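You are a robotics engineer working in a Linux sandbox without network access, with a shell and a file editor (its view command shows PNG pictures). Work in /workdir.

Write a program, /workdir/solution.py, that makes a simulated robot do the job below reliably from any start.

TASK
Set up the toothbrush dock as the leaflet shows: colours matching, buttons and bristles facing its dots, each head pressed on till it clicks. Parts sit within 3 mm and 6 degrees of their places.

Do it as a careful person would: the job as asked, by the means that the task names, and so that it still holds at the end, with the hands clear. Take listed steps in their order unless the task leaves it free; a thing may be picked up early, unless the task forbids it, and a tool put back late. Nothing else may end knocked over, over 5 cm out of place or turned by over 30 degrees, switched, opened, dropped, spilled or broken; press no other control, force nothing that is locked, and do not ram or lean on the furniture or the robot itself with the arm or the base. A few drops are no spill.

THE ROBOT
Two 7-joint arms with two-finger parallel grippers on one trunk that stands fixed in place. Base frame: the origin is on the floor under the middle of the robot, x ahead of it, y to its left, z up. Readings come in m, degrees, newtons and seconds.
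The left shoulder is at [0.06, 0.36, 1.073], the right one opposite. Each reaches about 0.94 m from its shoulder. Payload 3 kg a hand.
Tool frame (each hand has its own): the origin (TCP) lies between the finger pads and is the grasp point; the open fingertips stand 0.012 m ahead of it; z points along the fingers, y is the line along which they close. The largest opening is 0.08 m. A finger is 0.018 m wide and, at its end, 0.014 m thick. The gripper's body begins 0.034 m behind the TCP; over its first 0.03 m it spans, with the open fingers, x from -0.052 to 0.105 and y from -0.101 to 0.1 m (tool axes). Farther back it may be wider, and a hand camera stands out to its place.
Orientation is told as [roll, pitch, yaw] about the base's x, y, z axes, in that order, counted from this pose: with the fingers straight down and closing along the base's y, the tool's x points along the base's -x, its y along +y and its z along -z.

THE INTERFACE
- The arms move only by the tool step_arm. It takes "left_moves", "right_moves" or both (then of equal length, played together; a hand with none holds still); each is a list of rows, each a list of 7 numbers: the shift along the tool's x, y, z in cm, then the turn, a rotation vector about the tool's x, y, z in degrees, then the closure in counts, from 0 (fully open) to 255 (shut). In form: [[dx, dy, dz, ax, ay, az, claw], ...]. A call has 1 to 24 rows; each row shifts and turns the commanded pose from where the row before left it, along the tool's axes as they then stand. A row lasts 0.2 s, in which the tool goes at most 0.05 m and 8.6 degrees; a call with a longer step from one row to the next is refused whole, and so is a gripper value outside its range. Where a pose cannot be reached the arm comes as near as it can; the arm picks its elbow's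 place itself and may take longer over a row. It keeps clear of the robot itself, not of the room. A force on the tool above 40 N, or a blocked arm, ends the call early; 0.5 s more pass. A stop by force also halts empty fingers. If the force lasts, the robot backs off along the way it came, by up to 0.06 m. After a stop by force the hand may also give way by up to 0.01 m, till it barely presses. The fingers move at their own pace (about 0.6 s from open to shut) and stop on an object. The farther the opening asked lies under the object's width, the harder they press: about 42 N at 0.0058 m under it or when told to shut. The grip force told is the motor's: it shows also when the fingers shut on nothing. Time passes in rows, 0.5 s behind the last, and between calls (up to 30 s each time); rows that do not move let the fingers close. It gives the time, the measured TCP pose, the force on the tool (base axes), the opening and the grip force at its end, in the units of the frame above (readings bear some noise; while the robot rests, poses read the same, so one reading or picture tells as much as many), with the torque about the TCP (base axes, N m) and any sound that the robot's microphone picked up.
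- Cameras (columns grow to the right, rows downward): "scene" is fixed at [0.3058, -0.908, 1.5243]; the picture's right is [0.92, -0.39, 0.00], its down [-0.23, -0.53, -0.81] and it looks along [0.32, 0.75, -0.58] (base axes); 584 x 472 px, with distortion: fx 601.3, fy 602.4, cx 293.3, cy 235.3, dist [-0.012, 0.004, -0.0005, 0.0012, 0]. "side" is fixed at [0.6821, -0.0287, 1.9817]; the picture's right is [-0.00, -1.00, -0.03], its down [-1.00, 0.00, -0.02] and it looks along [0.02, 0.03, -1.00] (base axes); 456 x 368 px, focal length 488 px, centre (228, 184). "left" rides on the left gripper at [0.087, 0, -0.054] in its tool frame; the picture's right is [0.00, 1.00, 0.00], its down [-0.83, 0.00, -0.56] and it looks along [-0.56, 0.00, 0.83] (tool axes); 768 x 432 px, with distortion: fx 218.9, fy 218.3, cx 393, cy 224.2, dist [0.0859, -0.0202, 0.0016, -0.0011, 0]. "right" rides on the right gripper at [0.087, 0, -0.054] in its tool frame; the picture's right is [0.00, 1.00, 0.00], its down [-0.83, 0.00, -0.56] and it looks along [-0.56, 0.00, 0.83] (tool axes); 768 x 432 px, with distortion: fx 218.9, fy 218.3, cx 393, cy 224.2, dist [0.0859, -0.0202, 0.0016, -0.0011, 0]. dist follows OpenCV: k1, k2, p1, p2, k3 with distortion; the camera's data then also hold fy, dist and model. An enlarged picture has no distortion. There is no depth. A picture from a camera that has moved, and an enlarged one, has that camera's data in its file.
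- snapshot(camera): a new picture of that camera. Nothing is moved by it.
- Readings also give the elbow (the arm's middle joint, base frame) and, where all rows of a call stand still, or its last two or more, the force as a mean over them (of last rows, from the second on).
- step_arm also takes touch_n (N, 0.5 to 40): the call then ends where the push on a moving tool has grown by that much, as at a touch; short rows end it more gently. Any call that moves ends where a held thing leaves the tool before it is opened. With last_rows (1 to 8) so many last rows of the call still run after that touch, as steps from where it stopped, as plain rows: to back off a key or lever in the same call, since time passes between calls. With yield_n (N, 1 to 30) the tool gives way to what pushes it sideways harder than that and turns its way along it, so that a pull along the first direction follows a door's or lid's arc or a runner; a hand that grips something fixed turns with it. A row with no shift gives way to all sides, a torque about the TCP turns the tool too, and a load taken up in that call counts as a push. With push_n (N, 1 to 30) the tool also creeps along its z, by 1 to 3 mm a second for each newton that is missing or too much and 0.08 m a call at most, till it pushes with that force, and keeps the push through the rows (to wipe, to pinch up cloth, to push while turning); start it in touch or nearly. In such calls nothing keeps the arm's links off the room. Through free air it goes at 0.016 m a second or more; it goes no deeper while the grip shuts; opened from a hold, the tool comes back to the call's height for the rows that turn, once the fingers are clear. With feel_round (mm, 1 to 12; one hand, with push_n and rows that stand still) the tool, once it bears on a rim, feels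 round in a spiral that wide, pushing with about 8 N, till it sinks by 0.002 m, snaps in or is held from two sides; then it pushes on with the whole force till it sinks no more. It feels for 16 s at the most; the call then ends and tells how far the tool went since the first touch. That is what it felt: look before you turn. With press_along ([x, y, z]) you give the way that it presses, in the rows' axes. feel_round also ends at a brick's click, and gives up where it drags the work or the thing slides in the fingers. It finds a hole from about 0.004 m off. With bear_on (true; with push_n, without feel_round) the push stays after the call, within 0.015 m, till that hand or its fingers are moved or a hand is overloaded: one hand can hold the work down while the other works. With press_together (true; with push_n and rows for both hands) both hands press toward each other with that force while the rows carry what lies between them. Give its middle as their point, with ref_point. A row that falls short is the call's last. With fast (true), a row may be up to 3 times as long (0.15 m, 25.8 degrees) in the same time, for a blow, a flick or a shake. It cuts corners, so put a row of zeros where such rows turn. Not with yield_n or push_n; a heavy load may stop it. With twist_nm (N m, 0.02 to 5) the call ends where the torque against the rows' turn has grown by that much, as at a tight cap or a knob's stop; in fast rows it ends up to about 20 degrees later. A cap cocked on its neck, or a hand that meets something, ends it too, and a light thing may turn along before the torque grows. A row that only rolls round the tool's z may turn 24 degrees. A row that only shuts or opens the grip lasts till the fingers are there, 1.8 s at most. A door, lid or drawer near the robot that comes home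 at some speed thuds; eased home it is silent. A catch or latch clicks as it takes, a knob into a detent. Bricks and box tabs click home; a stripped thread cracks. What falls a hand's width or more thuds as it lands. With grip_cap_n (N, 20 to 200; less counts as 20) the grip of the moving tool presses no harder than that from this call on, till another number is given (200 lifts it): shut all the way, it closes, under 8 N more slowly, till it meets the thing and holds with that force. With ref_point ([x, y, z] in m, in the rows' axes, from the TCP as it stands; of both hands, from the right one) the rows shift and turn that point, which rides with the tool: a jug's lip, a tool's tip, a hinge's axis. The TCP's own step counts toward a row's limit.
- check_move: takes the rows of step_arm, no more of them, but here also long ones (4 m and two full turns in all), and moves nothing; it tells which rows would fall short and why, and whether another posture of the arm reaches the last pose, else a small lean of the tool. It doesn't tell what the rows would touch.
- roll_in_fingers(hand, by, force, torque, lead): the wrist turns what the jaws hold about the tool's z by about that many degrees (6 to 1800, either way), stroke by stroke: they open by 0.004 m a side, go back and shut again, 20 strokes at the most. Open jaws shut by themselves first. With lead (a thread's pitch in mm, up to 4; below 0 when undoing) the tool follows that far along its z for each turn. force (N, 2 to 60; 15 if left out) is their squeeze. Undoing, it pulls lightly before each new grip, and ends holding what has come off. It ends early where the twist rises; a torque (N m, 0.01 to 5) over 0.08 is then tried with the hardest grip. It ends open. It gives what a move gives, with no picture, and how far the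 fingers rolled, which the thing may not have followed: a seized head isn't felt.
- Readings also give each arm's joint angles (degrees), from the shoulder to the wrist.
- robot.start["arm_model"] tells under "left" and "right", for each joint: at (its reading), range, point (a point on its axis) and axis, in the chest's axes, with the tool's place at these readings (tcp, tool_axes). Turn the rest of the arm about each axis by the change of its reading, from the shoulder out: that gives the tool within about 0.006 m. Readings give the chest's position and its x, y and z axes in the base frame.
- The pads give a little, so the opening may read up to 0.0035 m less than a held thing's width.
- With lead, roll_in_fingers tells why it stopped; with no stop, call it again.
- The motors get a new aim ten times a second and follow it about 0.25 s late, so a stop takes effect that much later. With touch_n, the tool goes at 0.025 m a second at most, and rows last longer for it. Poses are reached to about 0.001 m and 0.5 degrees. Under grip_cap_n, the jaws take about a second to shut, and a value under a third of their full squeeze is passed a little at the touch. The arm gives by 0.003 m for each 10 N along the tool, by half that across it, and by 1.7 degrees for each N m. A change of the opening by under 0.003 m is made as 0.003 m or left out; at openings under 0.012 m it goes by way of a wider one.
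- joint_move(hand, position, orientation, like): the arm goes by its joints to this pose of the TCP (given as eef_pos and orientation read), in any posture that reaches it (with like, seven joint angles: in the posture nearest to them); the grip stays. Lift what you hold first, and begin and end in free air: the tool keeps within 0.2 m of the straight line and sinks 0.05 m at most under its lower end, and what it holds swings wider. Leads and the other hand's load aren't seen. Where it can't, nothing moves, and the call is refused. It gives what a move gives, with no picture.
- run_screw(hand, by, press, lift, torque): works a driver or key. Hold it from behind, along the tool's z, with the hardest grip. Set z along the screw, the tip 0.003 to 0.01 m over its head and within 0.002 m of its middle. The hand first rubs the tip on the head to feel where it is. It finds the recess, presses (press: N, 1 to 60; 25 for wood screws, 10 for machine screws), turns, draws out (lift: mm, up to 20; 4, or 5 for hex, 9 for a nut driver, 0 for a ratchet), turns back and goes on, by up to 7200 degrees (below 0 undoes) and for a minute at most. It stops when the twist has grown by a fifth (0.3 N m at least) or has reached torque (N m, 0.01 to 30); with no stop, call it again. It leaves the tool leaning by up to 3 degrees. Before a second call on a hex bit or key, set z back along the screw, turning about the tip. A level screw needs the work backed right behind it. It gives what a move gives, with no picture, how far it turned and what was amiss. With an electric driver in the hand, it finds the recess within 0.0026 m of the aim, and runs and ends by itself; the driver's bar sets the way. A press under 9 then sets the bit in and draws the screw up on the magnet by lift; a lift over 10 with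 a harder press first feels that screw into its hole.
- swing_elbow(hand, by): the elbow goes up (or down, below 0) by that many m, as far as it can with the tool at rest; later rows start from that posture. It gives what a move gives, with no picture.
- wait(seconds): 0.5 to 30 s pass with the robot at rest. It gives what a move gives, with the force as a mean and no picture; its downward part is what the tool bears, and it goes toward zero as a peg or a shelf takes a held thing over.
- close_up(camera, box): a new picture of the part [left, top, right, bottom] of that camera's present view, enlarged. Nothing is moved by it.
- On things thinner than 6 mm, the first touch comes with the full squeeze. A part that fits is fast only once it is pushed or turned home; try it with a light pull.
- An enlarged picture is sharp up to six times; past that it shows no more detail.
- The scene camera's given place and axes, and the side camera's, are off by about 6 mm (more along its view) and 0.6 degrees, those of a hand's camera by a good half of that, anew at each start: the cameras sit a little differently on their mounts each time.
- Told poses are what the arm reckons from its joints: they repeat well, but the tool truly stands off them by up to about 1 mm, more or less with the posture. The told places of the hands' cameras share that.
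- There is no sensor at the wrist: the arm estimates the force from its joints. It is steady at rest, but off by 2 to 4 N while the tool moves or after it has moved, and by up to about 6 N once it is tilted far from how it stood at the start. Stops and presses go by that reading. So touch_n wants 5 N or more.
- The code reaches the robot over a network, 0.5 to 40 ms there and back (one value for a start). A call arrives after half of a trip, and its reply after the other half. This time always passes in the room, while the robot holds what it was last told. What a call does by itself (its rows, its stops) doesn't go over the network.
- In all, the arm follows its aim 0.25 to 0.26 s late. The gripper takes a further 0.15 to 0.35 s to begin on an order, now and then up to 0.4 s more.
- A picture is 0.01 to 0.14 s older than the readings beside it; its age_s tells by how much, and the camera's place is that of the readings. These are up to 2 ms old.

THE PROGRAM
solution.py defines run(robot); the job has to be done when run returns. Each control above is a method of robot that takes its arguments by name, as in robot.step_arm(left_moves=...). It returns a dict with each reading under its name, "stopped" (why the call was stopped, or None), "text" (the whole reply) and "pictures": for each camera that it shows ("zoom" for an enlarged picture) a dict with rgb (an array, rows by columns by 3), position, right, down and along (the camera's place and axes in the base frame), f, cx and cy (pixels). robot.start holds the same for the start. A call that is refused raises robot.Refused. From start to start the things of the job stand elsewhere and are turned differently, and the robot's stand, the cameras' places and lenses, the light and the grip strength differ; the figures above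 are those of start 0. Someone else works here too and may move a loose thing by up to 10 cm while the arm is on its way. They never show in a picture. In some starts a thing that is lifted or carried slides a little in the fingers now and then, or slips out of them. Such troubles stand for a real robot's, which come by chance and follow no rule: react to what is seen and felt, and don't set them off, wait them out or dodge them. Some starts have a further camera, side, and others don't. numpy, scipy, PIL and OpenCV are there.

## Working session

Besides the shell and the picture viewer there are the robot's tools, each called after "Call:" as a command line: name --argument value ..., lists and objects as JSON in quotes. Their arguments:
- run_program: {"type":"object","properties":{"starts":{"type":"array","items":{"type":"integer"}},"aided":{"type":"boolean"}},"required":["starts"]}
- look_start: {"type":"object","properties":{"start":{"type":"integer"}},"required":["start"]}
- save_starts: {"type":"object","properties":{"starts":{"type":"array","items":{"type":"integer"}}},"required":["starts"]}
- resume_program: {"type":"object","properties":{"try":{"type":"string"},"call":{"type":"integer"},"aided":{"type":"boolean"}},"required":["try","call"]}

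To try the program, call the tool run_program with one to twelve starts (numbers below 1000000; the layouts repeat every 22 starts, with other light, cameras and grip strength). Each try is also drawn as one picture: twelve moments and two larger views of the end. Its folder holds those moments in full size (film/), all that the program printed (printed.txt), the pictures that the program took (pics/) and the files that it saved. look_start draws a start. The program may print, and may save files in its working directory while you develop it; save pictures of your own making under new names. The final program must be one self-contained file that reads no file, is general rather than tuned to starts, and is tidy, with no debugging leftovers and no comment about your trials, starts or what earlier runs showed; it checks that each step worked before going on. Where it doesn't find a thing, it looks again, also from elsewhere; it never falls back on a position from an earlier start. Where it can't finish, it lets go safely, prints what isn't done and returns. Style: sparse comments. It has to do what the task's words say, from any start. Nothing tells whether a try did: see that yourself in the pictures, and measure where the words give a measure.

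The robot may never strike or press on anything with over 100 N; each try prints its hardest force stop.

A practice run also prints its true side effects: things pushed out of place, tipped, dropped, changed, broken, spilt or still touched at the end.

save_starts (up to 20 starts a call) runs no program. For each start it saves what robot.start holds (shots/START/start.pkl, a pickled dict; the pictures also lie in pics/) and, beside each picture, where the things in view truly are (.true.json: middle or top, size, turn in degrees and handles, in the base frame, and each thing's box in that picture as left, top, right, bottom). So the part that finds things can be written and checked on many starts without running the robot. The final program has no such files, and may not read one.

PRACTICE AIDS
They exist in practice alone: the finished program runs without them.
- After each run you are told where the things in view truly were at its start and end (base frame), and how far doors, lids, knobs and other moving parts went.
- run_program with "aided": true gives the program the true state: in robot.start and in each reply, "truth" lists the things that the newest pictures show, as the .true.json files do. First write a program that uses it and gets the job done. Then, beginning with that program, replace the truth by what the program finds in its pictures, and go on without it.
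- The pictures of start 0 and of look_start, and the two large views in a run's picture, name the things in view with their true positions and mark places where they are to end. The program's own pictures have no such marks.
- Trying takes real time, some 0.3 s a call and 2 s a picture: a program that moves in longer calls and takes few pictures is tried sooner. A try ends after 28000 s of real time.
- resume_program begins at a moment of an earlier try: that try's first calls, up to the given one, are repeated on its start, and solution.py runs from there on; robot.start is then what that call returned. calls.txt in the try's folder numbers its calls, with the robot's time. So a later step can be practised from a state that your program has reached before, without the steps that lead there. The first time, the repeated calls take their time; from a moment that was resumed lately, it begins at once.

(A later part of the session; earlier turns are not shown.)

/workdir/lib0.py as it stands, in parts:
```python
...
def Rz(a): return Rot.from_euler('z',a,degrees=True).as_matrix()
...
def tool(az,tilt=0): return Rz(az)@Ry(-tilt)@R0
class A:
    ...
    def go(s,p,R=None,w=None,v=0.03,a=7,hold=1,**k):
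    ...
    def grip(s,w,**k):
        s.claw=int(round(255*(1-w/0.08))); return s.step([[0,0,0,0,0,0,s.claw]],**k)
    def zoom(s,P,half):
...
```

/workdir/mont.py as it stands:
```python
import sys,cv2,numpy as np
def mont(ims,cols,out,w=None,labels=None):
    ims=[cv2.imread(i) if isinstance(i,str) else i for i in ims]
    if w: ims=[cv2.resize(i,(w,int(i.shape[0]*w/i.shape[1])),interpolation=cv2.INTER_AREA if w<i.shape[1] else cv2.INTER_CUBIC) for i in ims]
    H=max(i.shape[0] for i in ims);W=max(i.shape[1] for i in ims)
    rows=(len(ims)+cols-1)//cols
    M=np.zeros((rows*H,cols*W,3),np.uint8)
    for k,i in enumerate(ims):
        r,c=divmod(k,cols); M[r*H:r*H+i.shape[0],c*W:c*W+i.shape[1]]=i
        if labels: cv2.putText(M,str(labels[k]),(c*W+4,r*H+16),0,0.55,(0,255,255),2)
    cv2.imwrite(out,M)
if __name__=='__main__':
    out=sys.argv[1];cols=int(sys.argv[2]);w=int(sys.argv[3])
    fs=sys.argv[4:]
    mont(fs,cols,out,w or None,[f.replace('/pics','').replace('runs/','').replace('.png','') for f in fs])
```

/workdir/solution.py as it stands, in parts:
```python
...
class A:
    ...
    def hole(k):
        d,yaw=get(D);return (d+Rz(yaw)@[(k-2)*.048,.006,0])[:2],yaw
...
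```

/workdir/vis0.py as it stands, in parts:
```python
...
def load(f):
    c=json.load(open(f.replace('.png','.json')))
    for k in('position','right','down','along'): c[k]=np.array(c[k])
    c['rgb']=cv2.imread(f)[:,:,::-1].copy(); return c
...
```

View /workdir/pics/m.png

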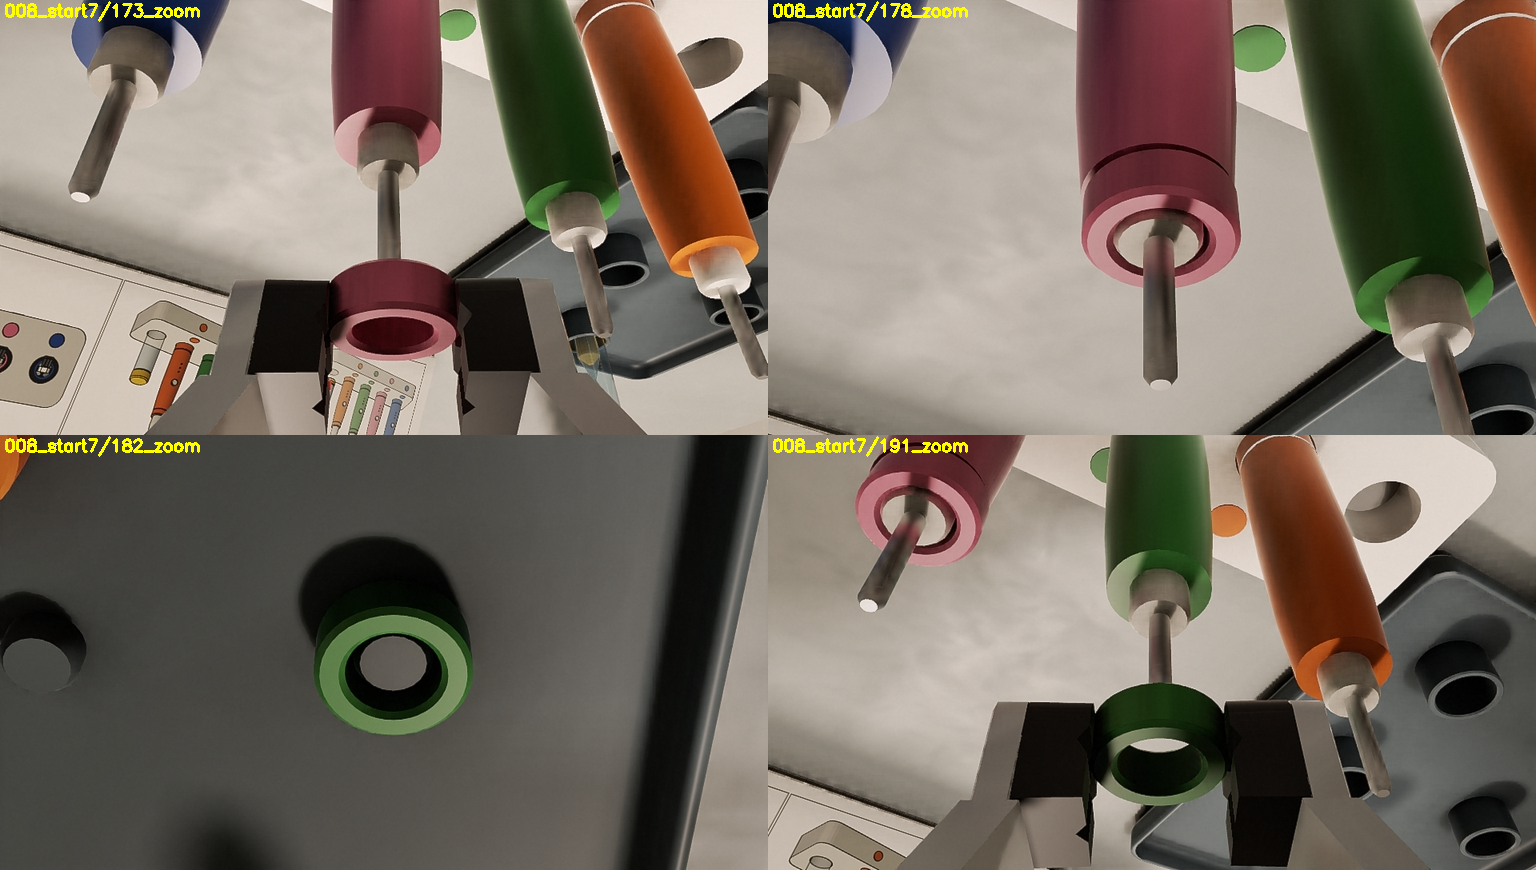

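```bash
cd /workdir && python3 mont.py pics/m.png 2 768 runs/008_start7/pics/{212,217,226,235}_zoom.png; sed -n '178,186p' runs/008_start7/calls.txt; ls runs/008_start7/pics | tail -30 | grep png | tr '\n' ' '
cat > e2.py <<'E'
def run(robot):
    R=A(robot,'right');R.claw=int(round(255*(1-.026/0.08)))
    z=R.zoom([0.772,-0.2687,0.79],0.05)
    hs=[t for t in R.T if t['name']=='brush head'];print(hs)
    h=min(hs,key=lambda t:abs(t['centre'][1]+0.2687))
    az=h['yaw']+90;c=np.array(h['centre'])+Rz(az)@[.002,0,0]
    R.go([c[0],c[1],0.87],tool(az));R.go([c[0],c[1],0.823]);R.grip(0);R.go([c[0],c[1],0.86],v=0.01);R.go([c[0],c[1],1.045]);R.at=(az,0)
    q=[0.5933,-0.108]
    fly(R,[q[0],q[1],1.045],180);R.go([q[0],q[1],0.98]);R.zoom([q[0],q[1],0.91],0.05);print([t for t in R.T if t['name']=='brush head' and t['centre'][2]>0.9])
    R.go([q[0],q[1],0.963],v=0.004)
    for i in range(16):
        L=R.go(R.cmd[0]-[0,0,0.002],hold=2)
        if abs(R.last['right_force'][2])>32 or R.last['stopped']: break
        if i%5==4:
            R.zoom([q[0],q[1],0.89],0.04);print([t for t in R.T if t['name']=='brush head' and t['centre'][2]>0.9])
    R.grip(0.026);R.go([q[0],q[1],0.99]);R.zoom([q[0],q[1],0.91],0.06);print([t for t in R.T if t['name']=='brush head' and t['centre'][2]>0.9])
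E
cat lib0.py e2.py > solution.py; cat >> solution.py <<'E'
def fly(a,p,az,tilt=0,w=None):
    p0=a.cmd[0];az0,t0=a.at
    n=int(max(abs(az-az0)//150+1,1))
    for i in range(1,n+1):
        L=a.go(p0+(np.array(p)-p0)*i/n,tool(az0+(az-az0)*i/n,t0+(tilt-t0)*i/n),w=w)
    a.at=(az,tilt);return L
E
```

```text
178 276.0 s step_arm
179 276.0 s close_up
180 277.1 s step_arm
181 280.2 s step_arm
182 281.8 s step_arm
183 281.8 s close_up
184 282.9 s step_arm
185 284.0 s step_arm
186 285.5 s step_arm
217_zoom.png 226_zoom.png 235_zoom.png 241_zoom.png 249_zoom.png 259_zoom.png 263_zoom.png 271_zoom.png 280_zoom.png 286_zoom.png 295_zoom.png 304_zoom.png 311_zoom.png 317_zoom.png 321_zoom.png 
```

View /workdir/pics/m.png

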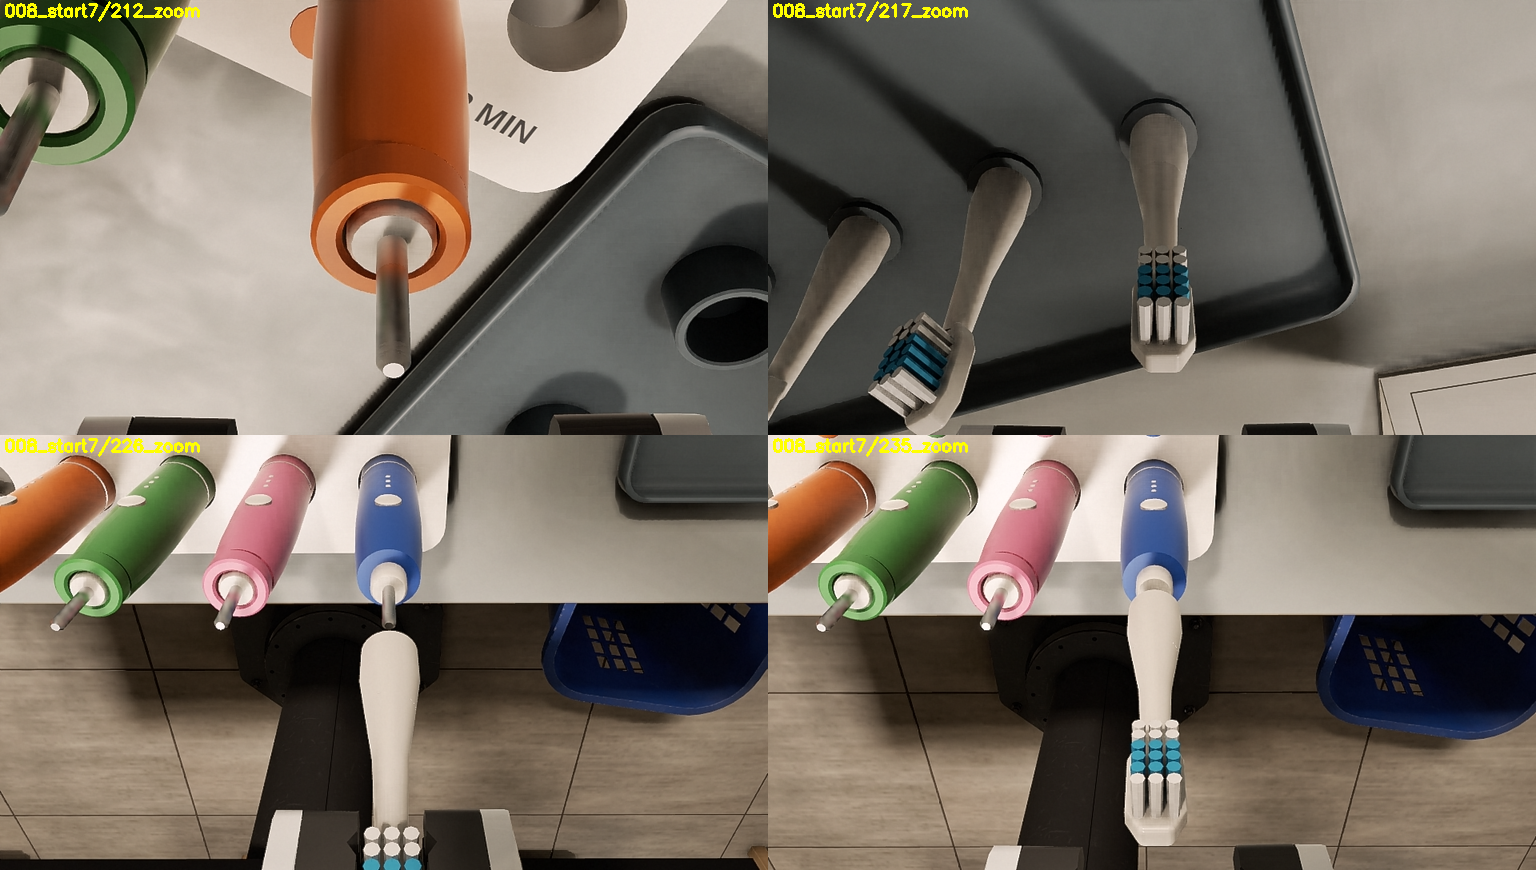

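Call:
resume_program --try "008_start7" --call 182 --aided true

```text
start 7: the program ran to its end; ended at 320 s after 33 calls; force stops 0; side effects: none; picture: runs/009_start7/film.png
truly, at the start (base frame, m): toothbrush dock middle [0.676, 0.007, 0.755], turned -27.0 degrees; blue toothbrush handle middle [0.744, 0.298, 0.82], turned -67.0 degrees; blue marker ring middle [0.724, -0.471, 0.744], turned 86.0 degrees; pink toothbrush handle middle [0.656, 0.191, 0.82], turned -132.0 degrees; pink marker ring middle [0.713, -0.358, 0.75], turned 12.0 degrees; green toothbrush handle middle [0.741, 0.188, 0.82], turned -82.0 degrees; green marker ring middle [0.655, -0.268, 0.75], turned -90.0 degrees; orange toothbrush handle middle [0.659, 0.301, 0.82], turned -42.0 degrees; orange marker ring middle [0.621, -0.322, 0.75], turned 178.0 degrees; sand timer middle [0.828, 0.24, 0.791], turned -92.0 degrees; brush head middle [0.773, -0.268, 0.792], turned -110.0 degrees; brush head middle [0.773, -0.317, 0.792], turned -75.0 degrees; brush head middle [0.773, -0.365, 0.792], turned -55.0 degrees; brush head middle [0.773, -0.412, 0.792], turned -100.0 degrees; brush head tray middle [0.715, -0.34, 0.753], turned -90.0 degrees; clothes airer middle [0.5, 0.95, 0.649], turned -90.0 degrees
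truly, at the end (base frame, m): toothbrush dock middle [0.6, -0.012, 0.755], turned 90.0 degrees; blue toothbrush handle middle [0.594, -0.108, 0.822], turned 91.0 degrees; blue marker ring middle [0.724, -0.471, 0.744], turned 86.0 degrees; pink toothbrush handle middle [0.594, -0.059, 0.822], turned 90.0 degrees; pink marker ring middle [0.594, -0.059, 0.87], turned 42.0 degrees; green toothbrush handle middle [0.593, -0.012, 0.822], turned 91.0 degrees; green marker ring middle [0.594, -0.011, 0.87], turned -91.0 degrees; orange toothbrush handle middle [0.594, 0.036, 0.822], turned 97.0 degrees; orange marker ring middle [0.593, 0.035, 0.87], turned -152.0 degrees; sand timer middle [0.828, 0.24, 0.791], turned -92.0 degrees; brush head middle [0.595, -0.108, 0.917], turned 91.0 degrees; brush head middle [0.773, -0.317, 0.792], turned -75.0 degrees; brush head middle [0.773, -0.365, 0.792], turned -55.0 degrees; brush head middle [0.773, -0.412, 0.792], turned -100.0 degrees; brush head tray middle [0.715, -0.34, 0.753], turned -90.0 degrees; handle tray middle [0.743, 0.243, 0.753], turned -92.0 degrees
, 0.9542] [-0.1, 0.4, -179.6] F [0.2, 0.3, 11.1] w 0.0116 37.2 q [-1, 17, 28, 117, -10, 48, -148] 
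      err mm [ 0.9 -0.3  5.2] deg [ 0.1 -0.4  0.4]
right 3  t=308.2 [0.5944, -0.1075, 0.9538] [-0.1, 0.4, -179.6] F [-0.4, 0.5, 13.5] w 0.0116 36.3 q [-1, 17, 28, 117, -11, 48, -148] 
      err mm [1.1 0.5 6.8] deg [ 0.1 -0.4  0.4]
right 3  t=309.3 [0.5947, -0.1078, 0.9529] [-0.1, 0.5, -179.6] F [-1.1, 0.9, 16.4] w 0.0116 36.9 q [-1, 17, 28, 117, -11, 48, -148] 
      err mm [1.4 0.2 7.9] deg [ 0.1 -0.5  0.4]
right 3  t=310.4 [0.5948, -0.1077, 0.9501] [-0.1, 0.4, -179.6] F [-1.3, 1.4, 14.3] w 0.0116 37.0 q [-1, 17, 28, 117, -11, 48, -148] 
      err mm [1.5 0.3 7.1] deg [ 0.1 -0.4  0.4]
[{'name': 'brush head', 'centre': [0.597, -0.108, 0.919], 'size': [0.016, 0.019, 0.086], 'yaw': 90.0, 'tilt': 0, 'foot_top_z': [0.876, 0.962]}]
right 3  t=311.5 [0.5948, -0.108, 0.9486] [-0.1, 0.4, -179.6] F [-1.1, 1.2, 15.1] w 0.0116 37.1 q [-1, 18, 27, 117, -11, 48, -148] 
    | heard: snap
      err mm [1.5 0.  7.6] deg [ 0.1 -0.4  0.4]
right 3  t=312.6 [0.5947, -0.1077, 0.9485] [-0.1, 0.5, -179.6] F [-0.7, 0.7, 20.2] w 0.0116 36.9 q [-1, 18, 27, 117, -11, 47, -148] 
      err mm [1.4 0.3 9.5] deg [ 0.1 -0.5  0.4]
right 3  t=313.7 [0.5953, -0.1076, 0.9485] [-0.1, 0.5, -179.6] F [-1.2, 1.1, 21.7] w 0.0116 36.9 q [-1, 18, 27, 117, -11, 47, -148] 
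      err mm [ 2.   0.4 11.5] deg [ 0.1 -0.5  0.4]
right 3  t=314.8 [0.5955, -0.1071, 0.9484] [-0.1, 0.6, -179.7] F [-1.5, 0.9, 25.3] w 0.0116 37.6 q [-1, 18, 27, 117, -11, 47, -148] 
      err mm [ 2.2  0.9 13.4] deg [ 0.1 -0.6  0.3]
right 3  t=315.9 [0.5958, -0.1072, 0.9484] [-0.2, 0.7, -179.6] F [-1.7, 0.9, 28.9] w 0.0116 36.8 q [-1, 18, 27, 117, -11, 47, -148] 
      err mm [ 2.5  0.8 15.4] deg [ 0.2 -0.7  0.4]
[{'name': 'brush head', 'centre': [0.598, -0.108, 0.917], 'size': [0.016, 0.019, 0.086], 'yaw': 90.0, 'tilt': 0, 'foot_top_z': [0.874, 0.96]}]
right 3  t=317.1 [0.5965, -0.107, 0.9483] [-0.2, 0.9, -179.6] F [-1.9, 1.0, 32.7] w 0.0116 37.2 q [-1, 18, 27, 117, -11, 47, -148] 
      err mm [ 3.2  1.  17.3] deg [ 0.2 -0.9  0.4]
right 1  t=319.1 [0.5974, -0.1076, 0.9486] [-0.2, 0.8, -179.7] F [-0.6, 0.7, -0.2] w 0.0256 0.1 q [-1, 18, 27, 117, -11, 47, -148] 
right 3  t=320.2 [0.5933, -0.1085, 0.9901] [-0.3, 0.3, -179.7] F [-1.0, 0.0, -1.3] w 0.0256 0.1 q [-2, 13, 29, 116, -8, 52, -150] 
[{'name': 'brush head', 'centre': [0.595, -0.108, 0.917], 'size': [0.016, 0.019, 0.086], 'yaw': 91.0, 'tilt': 0, 'foot_top_z': [0.874, 0.96]}]
```

```bash
cd /workdir && grep -v "err mm" runs/009_start7/printed.txt | cut -c1-200 | sed -n '7,22p'; ls runs/009_start7/pics; python3 mont.py pics/m.png 2 768 $(ls runs/009_start7/pics/*zoom.png | tail -5 | sed -n '1p;2p;4p;5p')
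```

```text
right 16  t=292.4 [0.6834, -0.1886, 1.0454] [-0.3, -0.3, 80.1] F [0.4, 0.6, 0.0] w 0.0116 36.8 q [2, 19, 15, 98, -5, 64, -61] 
right 16  t=296.3 [0.5935, -0.1086, 1.0452] [-0.1, 0.1, -179.6] F [1.5, -0.1, -0.5] w 0.0116 36.6 q [-3, 10, 29, 112, -5, 60, -151] 
right 4  t=297.6 [0.5929, -0.1079, 0.9796] [0.0, 0.1, -179.6] F [-1.0, -0.1, 0.6] w 0.0116 37.0 q [-2, 14, 28, 116, -9, 52, -149] 
[{'name': 'brush head', 'centre': [0.595, -0.108, 0.948], 'size': [0.016, 0.019, 0.086], 'yaw': 90.0, 'tilt': 0, 'foot_top_z': [0.905, 0.991]}]
right 6  t=299.4 [0.5932, -0.1083, 0.9633] [-0.1, 0.1, -179.6] F [-0.2, 0.4, 2.4] w 0.0116 36.7 q [-1, 16, 28, 117, -10, 49, -148] 
right 3  t=300.4 [0.5932, -0.1083, 0.962] [-0.1, 0.2, -179.6] F [-0.8, -0.4, 5.1] w 0.0116 37.0 q [-1, 16, 28, 117, -10, 49, -148] 
right 3  t=301.6 [0.5936, -0.108, 0.9614] [-0.1, 0.2, -179.6] F [0.0, -0.3, 7.3] w 0.0116 36.8 q [-1, 16, 28, 117, -10, 49, -148] 
right 3  t=302.7 [0.5937, -0.1081, 0.9592] [-0.1, 0.2, -179.6] F [-0.6, -0.2, 6.3] w 0.0116 37.0 q [-1, 16, 28, 117, -10, 49, -148] 
right 3  t=303.8 [0.5941, -0.1079, 0.9575] [-0.1, 0.2, -179.6] F [-0.5, 0.4, 6.3] w 0.0116 36.3 q [-1, 17, 28, 117, -10, 49, -148] 
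right 3  t=304.9 [0.5941, -0.108, 0.9556] [-0.1, 0.2, -179.6] F [0.5, -0.2, 7.1] w 0.0116 36.7 q [-1, 17, 28, 117, -10, 48, -148] 
[{'name': 'brush head', 'centre': [0.597, -0.108, 0.924], 'size': [0.016, 0.019, 0.086], 'yaw': 90.0, 'tilt': 0, 'foot_top_z': [0.881, 0.967]}]
right 3  t=306.0 [0.5943, -0.108, 0.9551] [-0.1, 0.3, -179.6] F [-0.6, 0.5, 9.1] w 0.0116 36.6 q [-1, 17, 28, 117, -10, 48, -148] 
right 3  t=307.1 [0.5942, -0.1083, 0.9542] [-0.1, 0.4, -179.6] F [0.2, 0.3, 11.1] w 0.0116 37.2 q [-1, 17, 28, 117, -10, 48, -148] 
right 3  t=308.2 [0.5944, -0.1075, 0.9538] [-0.1, 0.4, -179.6] F [-0.4, 0.5, 13.5] w 0.0116 36.3 q [-1, 17, 28, 117, -11, 48, -148] 
right 3  t=309.3 [0.5947, -0.1078, 0.9529] [-0.1, 0.5, -179.6] F [-1.1, 0.9, 16.4] w 0.0116 36.9 q [-1, 17, 28, 117, -11, 48, -148] 
right 3  t=310.4 [0.5948, -0.1077, 0.9501] [-0.1, 0.4, -179.6] F [-1.3, 1.4, 14.3] w 0.0116 37.0 q [-1, 17, 28, 117, -11, 48, -148] 
218_zoom.json
218_zoom.png
228_zoom.json
228_zoom.png
235_zoom.json
235_zoom.png
241_zoom.json
241_zoom.png
248_zoom.json
248_zoom.png
252_zoom.json
252_zoom.png
```

View /workdir/pics/m.png

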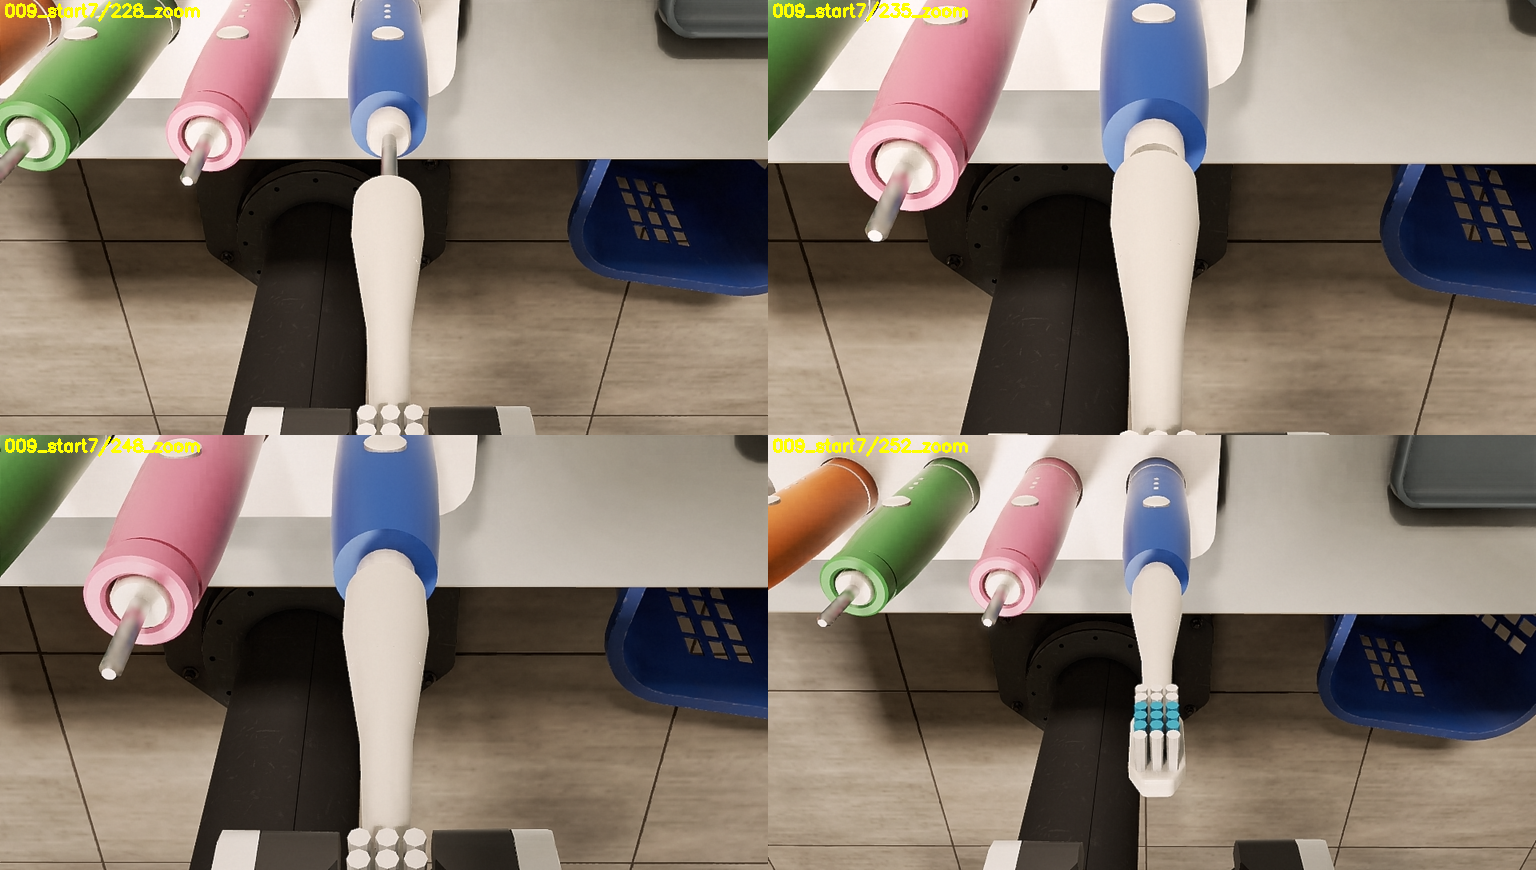

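```bash
cd /workdir && mkdir -p src && python3 - <<'E'
import pickle,numpy as np
s=pickle.load(open('shots/0/start.pkl','rb'))
print(s.keys())
for k,v in s['pictures'].items(): print(k,{a:(b if a!='rgb' else b.shape) for a,b in v.items()})
print(s['arm_model']['left'])
for i in range(20):
    s=pickle.load(open(f'shots/{i}/start.pkl','rb'))
    print(i,s['left_eef_pos'],s['left_orientation'],s['right_eef_pos'],s['right_orientation'],s['chest position'])
E
grep -n -i "fall short\|check" runs/00*/printed.txt | cut -c1-400 | head -8
```

```text
dict_keys(['stopped', 'text', 'clock', 'left_eef_pos', 'left_orientation', 'left_force', 'left_torque', 'left_grip_width', 'left_gripper_force', 'left_joint angles', 'left_elbow', 'right_eef_pos', 'right_orientation', 'right_force', 'right_torque', 'right_grip_width', 'right_gripper_force', 'right_joint angles', 'right_elbow', 'chest position', 'chest axes', 'pictures', 'arm_model'])
scene {'position': array([ 0.3058, -0.908 ,  1.5243]), 'right': array([ 0.92 , -0.392,  0.   ]), 'down': array([-0.2275, -0.5339, -0.8144]), 'along': array([ 0.3192,  0.7492, -0.5803]), 'f': 601.3, 'cx': 293.3, 'cy': 235.3, 'fy': 602.4, 'dist': array([-0.012 ,  0.004 , -0.0005,  0.0012,  0.    ]), 'model': 'radial', 'age_s': 0.087, 'rgb': (472, 584, 3)}
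right {'position': array([ 0.2858, -0.6392,  1.0945]), 'right': array([-3.4e-03,  1.0e+00, -3.0e-04]), 'down': array([0.8283, 0.0031, 0.5603]), 'along': array([ 0.5603,  0.0016, -0.8283]), 'f': 218.9, 'cx': 393.0, 'cy': 224.2, 'fy': 218.3, 'dist': array([ 0.0859, -0.0202,  0.0016, -0.0011,  0.    ]), 'model': 'radial', 'age_s': 0.029, 'rgb': (432, 768, 3)}
left {'position': array([0.443 , 0.2001, 1.1284]), 'right': array([-6.e-04,  1.e+00,  2.e-04]), 'down': array([8.276e-01, 4.000e-04, 5.613e-01]), 'along': array([ 5.613e-01,  5.000e-04, -8.276e-01]), 'f': 218.9, 'cx': 393.0, 'cy': 224.2, 'fy': 218.3, 'dist': array([ 0.0859, -0.0202,  0.0016, -0.0011,  0.    ]), 'model': 'radial', 'age_s': 0.038, 'rgb': (432, 768, 3)}
side {'position': array([ 0.6821, -0.0287,  1.9817]), 'right': array([-2.000e-04, -9.995e-01, -3.260e-02]), 'down': array([-9.999e-01,  7.000e-04, -1.560e-02]), 'along': array([ 0.0156,  0.0326, -0.9993]), 'f': 487.5, 'cx': 228.0, 'cy': 184.0, 'age_s': 0.056, 'rgb': (368, 456, 3)}
{'at': [13.57, -8.97, 5.01, 128.32, 0.91, 60.65, 18.07], 'range': [[-164.0, 164.0], [-99.0, 99.0], [-164.0, 164.0], [6.0, 174.0], [-164.0, 164.0], [-33.0, 179.0], [-209.0, 119.0]], 'point': [[0.06, 0.36, 0.0], [0.06, 0.36, 0.0], [0.0121, 0.3716, 0.3121], [0.0893, 0.3455, 0.325], [0.4455, 0.2279, 0.2085], [0.4455, 0.2279, 0.2085], [0.5291, 0.2006, 0.1014]], 'axis': [[0.0, 0.0, -1.0], [0.2346, 0.9721, 0.0], [0.1516, -0.0366, -0.9878], [0.3176, 0.9481, 0.0136], [-0.8284, 0.2704, 0.4906], [0.3102, 0.9507, -0.0002], [0.0006, 0.0001, 1.0]], 'slides': [False, False, False, False, False, False, False], 'tcp': [0.529, 0.2006, 0.0014], 'tool_axes': [[-1.0, 0.0, 0.0006], [0.0, 1.0, -0.0001], [-0.0006, -0.0001, -1.0]]}
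0 [0.5292, 0.2006, 1.0744] [0.0, 0.0, 0.0] [0.373, -0.6398, 1.0403] [0.0, 0.1, 0.1] [0.0, 0.0001, 1.0731]
1 [0.5136, 0.6552, 1.0052] [0.0, 0.0, 0.0] [0.5168, -0.3323, 1.0973] [0.0, 0.0, 0.0] [-0.0, -0.0, 1.073]
2 [0.5374, 0.8057, 1.0552] [0.0, 0.0, 0.0] [0.5061, -0.2685, 0.9897] [0.0, 0.0, 0.0] [-0.0, -0.0, 1.0731]
3 [0.6129, 0.2167, 0.9977] [0.0, 0.0, -0.1] [0.5499, -0.2067, 1.0779] [0.0, -0.1, 0.0] [-0.0001, -0.0, 1.073]
4 [0.5949, 0.2409, 1.0953] [0.0, 0.0, 0.0] [0.6125, -0.2875, 1.0699] [0.0, 0.0, 0.0] [-0.0, -0.0001, 1.0728]
5 [0.5321, 0.2947, 1.093] [0.0, 0.0, 0.0] [0.6706, -0.1914, 1.0512] [0.0, 0.0, 0.0] [0.0001, 0.0001, 1.073]
6 [0.5671, 0.2304, 1.0219] [0.0, -0.1, -0.1] [0.572, -0.2938, 1.0363] [0.0, 0.0, 0.0] [0.0002, 0.0001, 1.073]
7 [0.557, 0.7836, 0.9956] [0.0, 0.0, 0.0] [0.5415, -0.2797, 1.015] [0.0, 0.0, 0.0] [0.0001, -0.0, 1.0728]
8 [0.6166, 0.2352, 1.0782] [0.0, 0.1, -0.1] [0.4865, -0.2253, 1.0705] [0.0, -0.1, 0.0] [0.0001, 0.0, 1.0731]
9 [0.6675, 0.1403, 1.084] [-0.1, 0.1, 0.0] [0.5158, -0.3261, 1.016] [0.0, 0.0, 0.0] [-0.0001, 0.0, 1.073]
10 [0.5873, 0.3509, 1.089] [0.0, 0.1, -0.1] [0.669, -0.1953, 1.09] [0.0, 0.0, 0.0] [-0.0, -0.0001, 1.073]
11 [0.6255, 0.2178, 1.0393] [0.0, 0.0, -0.1] [0.5206, -0.3841, 0.9918] [0.0, 0.0, 0.0] [0.0001, 0.0001, 1.073]
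12 [0.4877, 0.216, 1.0549] [0.0, 0.0, 0.0] [0.547, -0.2545, 1.0696] [0.0, 0.0, 0.0] [-0.0001, -0.0001, 1.0731]
13 [0.6669, 0.1667, 1.0847] [0.2, 0.0, 0.0] [0.3236, -0.6874, 1.0356] [0.2, -0.1, 0.4] [-0.0, -0.0001, 1.073]
14 [0.5262, 0.1182, 1.076] [0.0, 0.0, 0.0] [0.3316, -0.6795, 0.9913] [0.1, 0.1, 0.0] [0.0, 0.0002, 1.0731]
15 [0.6261, 0.2892, 1.0904] [0.0, 0.0, 0.0] [0.3731, -0.6404, 1.0103] [-0.1, -0.1, 0.2] [0.0001, -0.0, 1.073]
16 [0.5432, 0.7995, 0.991] [-0.1, -0.1, 0.0] [0.594, -0.2739, 1.0165] [0.0, 0.0, 0.0] [0.0001, -0.0, 1.0729]
17 [0.6478, 0.1265, 1.0209] [0.0, 0.0, 0.0] [0.5285, -0.4077, 1.0658] [0.0, 0.0, 0.0] [0.0, -0.0, 1.0729]
18 [0.6063, 0.1587, 1.0237] [0.0, 0.0, 0.0] [0.4814, -0.2931, 1.0615] [0.0, 0.0, 0.0] [0.0001, -0.0, 1.0728]
19 [0.5231, 0.8208, 1.0343] [0.0, 0.0, 0.0] [0.5154, -0.2379, 1.0947] [-0.1, 0.1, 0.0] [0.0, -0.0001, 1.073]
runs/003_start0/printed.txt:32:{'stopped': None, 'text': 'right hand would fall short: row 1 (row 1: the arm is stretched; short by 0.043 m and 0.0 degrees; no clear posture reaches the last pose from here; it does with the tool turned by [0.0, -30.0, 0.0] degrees about the base axes)', 'right hand would fall short': 'row 1 (row 1: the arm is stretched; short by 0.043 m and 0.0 degrees; no clear p
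```

```bash
cd /workdir && cat > src/a_base.py <<'E'
"""Sets up the toothbrush dock: handles, marker rings, brush heads, then the sand timer.

Poses are 4x4 matrices in metres. A part's frame has its origin in the foot, z along
its axis and x towards its button or bristles. The dock's frame lies in the mouth of
the middle hole, with x towards the dots and y towards the timer's hole.
"""
import itertools

import cv2
import numpy as np
from scipy.ndimage import gaussian_filter1d, maximum_filter1d
from scipy.optimize import least_squares
from scipy.spatial import cKDTree
from scipy.spatial.transform import Rotation

MM = 0.001
X, Y, Z = np.eye(3)
FINGERS_DOWN = np.diag([-1.0, 1.0, -1.0])
CAMERA_PLACE = np.array([0.087, 0.0, -0.054])


class Trouble(Exception):
    """A step did not work out and may be tried again."""


def turn(axis, degrees):
    return cv2.Rodrigues(np.radians(degrees) * np.asarray(axis, float))[0]


def pose(place=(0, 0, 0), axes=np.eye(3)):
    T = np.eye(4)
    T[:3, :3], T[:3, 3] = axes, place
    return T


def inverse(T):
    return pose(-T[:3, 3] @ T[:3, :3], T[:3, :3].T)


def apply(T, points):
    return np.asarray(points) @ T[:3, :3].T + T[:3, 3]


def shifted(T, by):
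    return pose(T[:3, 3] + by, T[:3, :3])


def unit(v):
    return v / np.maximum(np.linalg.norm(v, axis=-1, keepdims=True), 1e-12)


def wrap(degrees):
    return (degrees + 180) % 360 - 180


def bearing(v):
    return float(np.degrees(np.arctan2(v[1], v[0])))


def angle(a, b):
    return float(np.degrees(np.arccos(np.clip(unit(a) @ unit(b), -1, 1))))


def gap(A, B):
    """Distance and angle between two poses."""
    cosine = (np.trace(A[:3, :3].T @ B[:3, :3]) - 1) / 2
    return np.linalg.norm(A[:3, 3] - B[:3, 3]), float(np.degrees(np.arccos(np.clip(cosine, -1, 1))))


def swing(a, b):
    """Rotation vector, in degrees, that takes direction a to b the shortest way."""
    return unit(np.cross(a, b)) * angle(a, b)


def hand_axes(heading, tilt=0.0):
    """The camera trails the heading; a tilt points the fingers along the heading."""
    return turn(Z, heading) @ turn(Y, -tilt) @ FINGERS_DOWN


class Arm:
    def __init__(self, robot, name):
        self.robot, self.name = robot, name
        self.side = 1 if name == "left" else -1
        joint = robot.start["arm_model"][name]["point"][0]
        self.shoulder = np.array(robot.start["chest position"]) + joint
        self.mount = np.zeros(6)
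        self.read(robot.start)
        self.aim, self.opening = self.pose, self.width
        self.load = None

    def read(self, reply):
        told = Rotation.from_euler("xyz", reply[self.name + "_orientation"], degrees=True)
        self.pose = pose(reply[self.name + "_eef_pos"], told.as_matrix() @ FINGERS_DOWN)
        self.width = reply[self.name + "_grip_width"]
        self.force = np.array(reply[self.name + "_force"])
        self.heard = " ".join(line for line in reply["text"].splitlines() if "heard" in line)

    def split(self, T):
        """Place, lean and heading, the heading counted within the wrist's range."""
        lean = swing(-Z, T[:3, 2])
        heading = bearing(-(turn(-lean, 1) @ T[:3, 0]))
        middle = bearing(T[:3, 3] - self.shoulder) - 45 * self.side
        return np.r_[T[:3, 3], lean, middle + wrap(heading - middle)]

    def between(self, A, B, step, swivel):
        a, b = self.split(A), self.split(B)
        degrees = np.linalg.norm(b[3:6] - a[3:6]) + abs(b[6] - a[6])
        n = max(1, int(np.ceil(max(np.linalg.norm(b[:3] - a[:3]) / step, degrees / swivel))))
        return [pose(q[:3], turn(q[3:6], 1) @ hand_axes(q[6])) for q in np.linspace(a, b, n + 1)[1:]]

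    def path(self, goals, step, swivel):
        return [T for A, B in zip(goals, goals[1:]) for T in self.between(A, B, step, swivel)]

    def rows(self, poses):
        claw = int(np.clip(round(255 * (1 - self.opening / 0.08)), 0, 255))
        steps = [inverse(A) @ B for A, B in zip([self.aim] + poses, poses)]
        return [[*(100 * D[:3, 3]).tolist(), *Rotation.from_matrix(D[:3, :3]).as_rotvec(degrees=True).tolist(), claw]
                for D in steps]

    def play(self, poses, **options):
        """Runs the poses as rows; tells whether they all ran."""
        for i in range(0, len(poses), 24):
            batch = poses[i:i + 24]
            reply = self.robot.step_arm(**{self.name + "_moves": self.rows(batch)}, **options)
            self.read(reply)
            self.aim = self.pose if reply["stopped"] else batch[-1]
            if reply["stopped"]:
                return False
        return True

    def move(self, *goals, step=0.03, **options):
        poses = self.path([self.aim, *goals], step, 7.5)
        return self.play(poses + poses[-1:], **options)

    def grip(self, opening):
        self.opening = opening
        self.play([self.aim])

    def can_follow(self, *goals):
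        for step, swivel in ((0.08, 30), (0.2, 60), (1.0, 120)):
            poses = self.path([self.aim, *goals], step, swivel)
            if len(poses) <= 24:
                break
        try:
            reply = self.robot.check_move(**{self.name + "_moves": self.rows(poses)})
        except self.robot.Refused:
            return False
        return "would fall short" not in reply["text"]
E
cat > e3.py <<'E'

import pickle
def zoom(a,P,half):
    c=apply(inverse(a.pose),P)-CAMERA_PLACE
    M=np.array([[0,1,0],[-.8276,0,-.5613],[-.5613,0,.8276]]); c=M@c
    k=a.robot.start['pictures'][a.name]
    uv=cv2.projectPoints(c[None],np.zeros(3),np.zeros(3),np.array([[k['f'],0,k['cx']],[0,k['fy'],k['cy']],[0,0,1]]),np.array(k['dist']))[0].ravel()
    hp=k['f']*half/c[2]
    box=[int(max(0,uv[0]-hp)),int(max(0,uv[1]-hp)),int(min(768,uv[0]+hp)),int(min(432,uv[1]+hp))]
    if box[2]-box[0]<10 or box[3]-box[1]<10: return None
    return a.robot.close_up(camera=a.name,box=box)
def run(robot):
    L=Arm(robot,'left');R=Arm(robot,'right');log=[];known={}
    def rec(a,r,tag):
        if r is None: return
        z=dict(r['pictures']['zoom']);z['rgb']=cv2.imencode('.png',z['rgb'])[1]
        log.append(dict(tag=tag,arm=a.name,pose=a.pose,width=a.width,pic=z,truth=r['truth']))
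        for t in r['truth']: known[t['name']+(str(round(t['centre'][1],2)) if t['name']=='brush head' else '')]=t
    for a in (L,R):
        p=a.aim[:3,3]
        if abs(p[1])>0.45: a.move(pose([p[0],0.45*a.side,p[2]],a.aim[:3,:3]))
    park=lambda a: pose([0.48,0.40*a.side,1.08],hand_axes(0))
    R.move(park(R))
    print(robot.check_move(left_moves=L.rows([park(L)])))
    for a,ys in ((L,(0.40,0.20,0.0)),(R,(-0.05,-0.28,-0.50))):
        for y in ys:
            T=pose([0.66 if abs(y)>.1 else 0.62,y,1.07],hand_axes(0,-15))
            ok=a.can_follow(T);a.move(T);print(y,ok,np.round(gap(a.pose,T),4))
            rec(a,robot.close_up(camera=a.name,box=[137,60,649,348]),'survey')
            if abs(y)>.1:
                for n,t in list(known.items()):
                    if ('ring' in n or 'toothbrush handle' in n or 'timer' in n or t['name']=='brush head') and abs(t['centre'][1]-y)<0.2 and (hash((n,y))%2 or 'ring' in n):
                        rec(a,zoom(a,t['centre'],0.03+t['size'][2]/2),'part:'+n)
        d=known['toothbrush dock'];c=np.array(d['centre'])+[0,0,.015]
        if a is R: a.move(pose([0.55,-0.2,1.05],hand_axes(0)))
        for az,tilt in [(0,-20),(0,25),(-120*a.side,0),(45*a.side,0)]:
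            p=np.array([min(c[0]-0.07,0.66),c[1]+0.04*a.side,0.95])
            T=pose(p,hand_axes(az,tilt));ok=a.can_follow(T)
            if ok: a.move(T);rec(a,zoom(a,c,0.13),'calib')
            else: print('no',az,tilt)
        a.move(shifted(a.aim,[0,0,0.06]),park(a))
    pickle.dump(dict(log=log,known=known,start={k:v for k,v in robot.start.items() if k!='pictures'},lens={h:{k:v for k,v in robot.start['pictures'][h].items() if k!='rgb'} for h in('left','right')}),open('log.pkl','wb'))
E
cat src/a_base.py e3.py > solution.py
```

```text
(no output)
```

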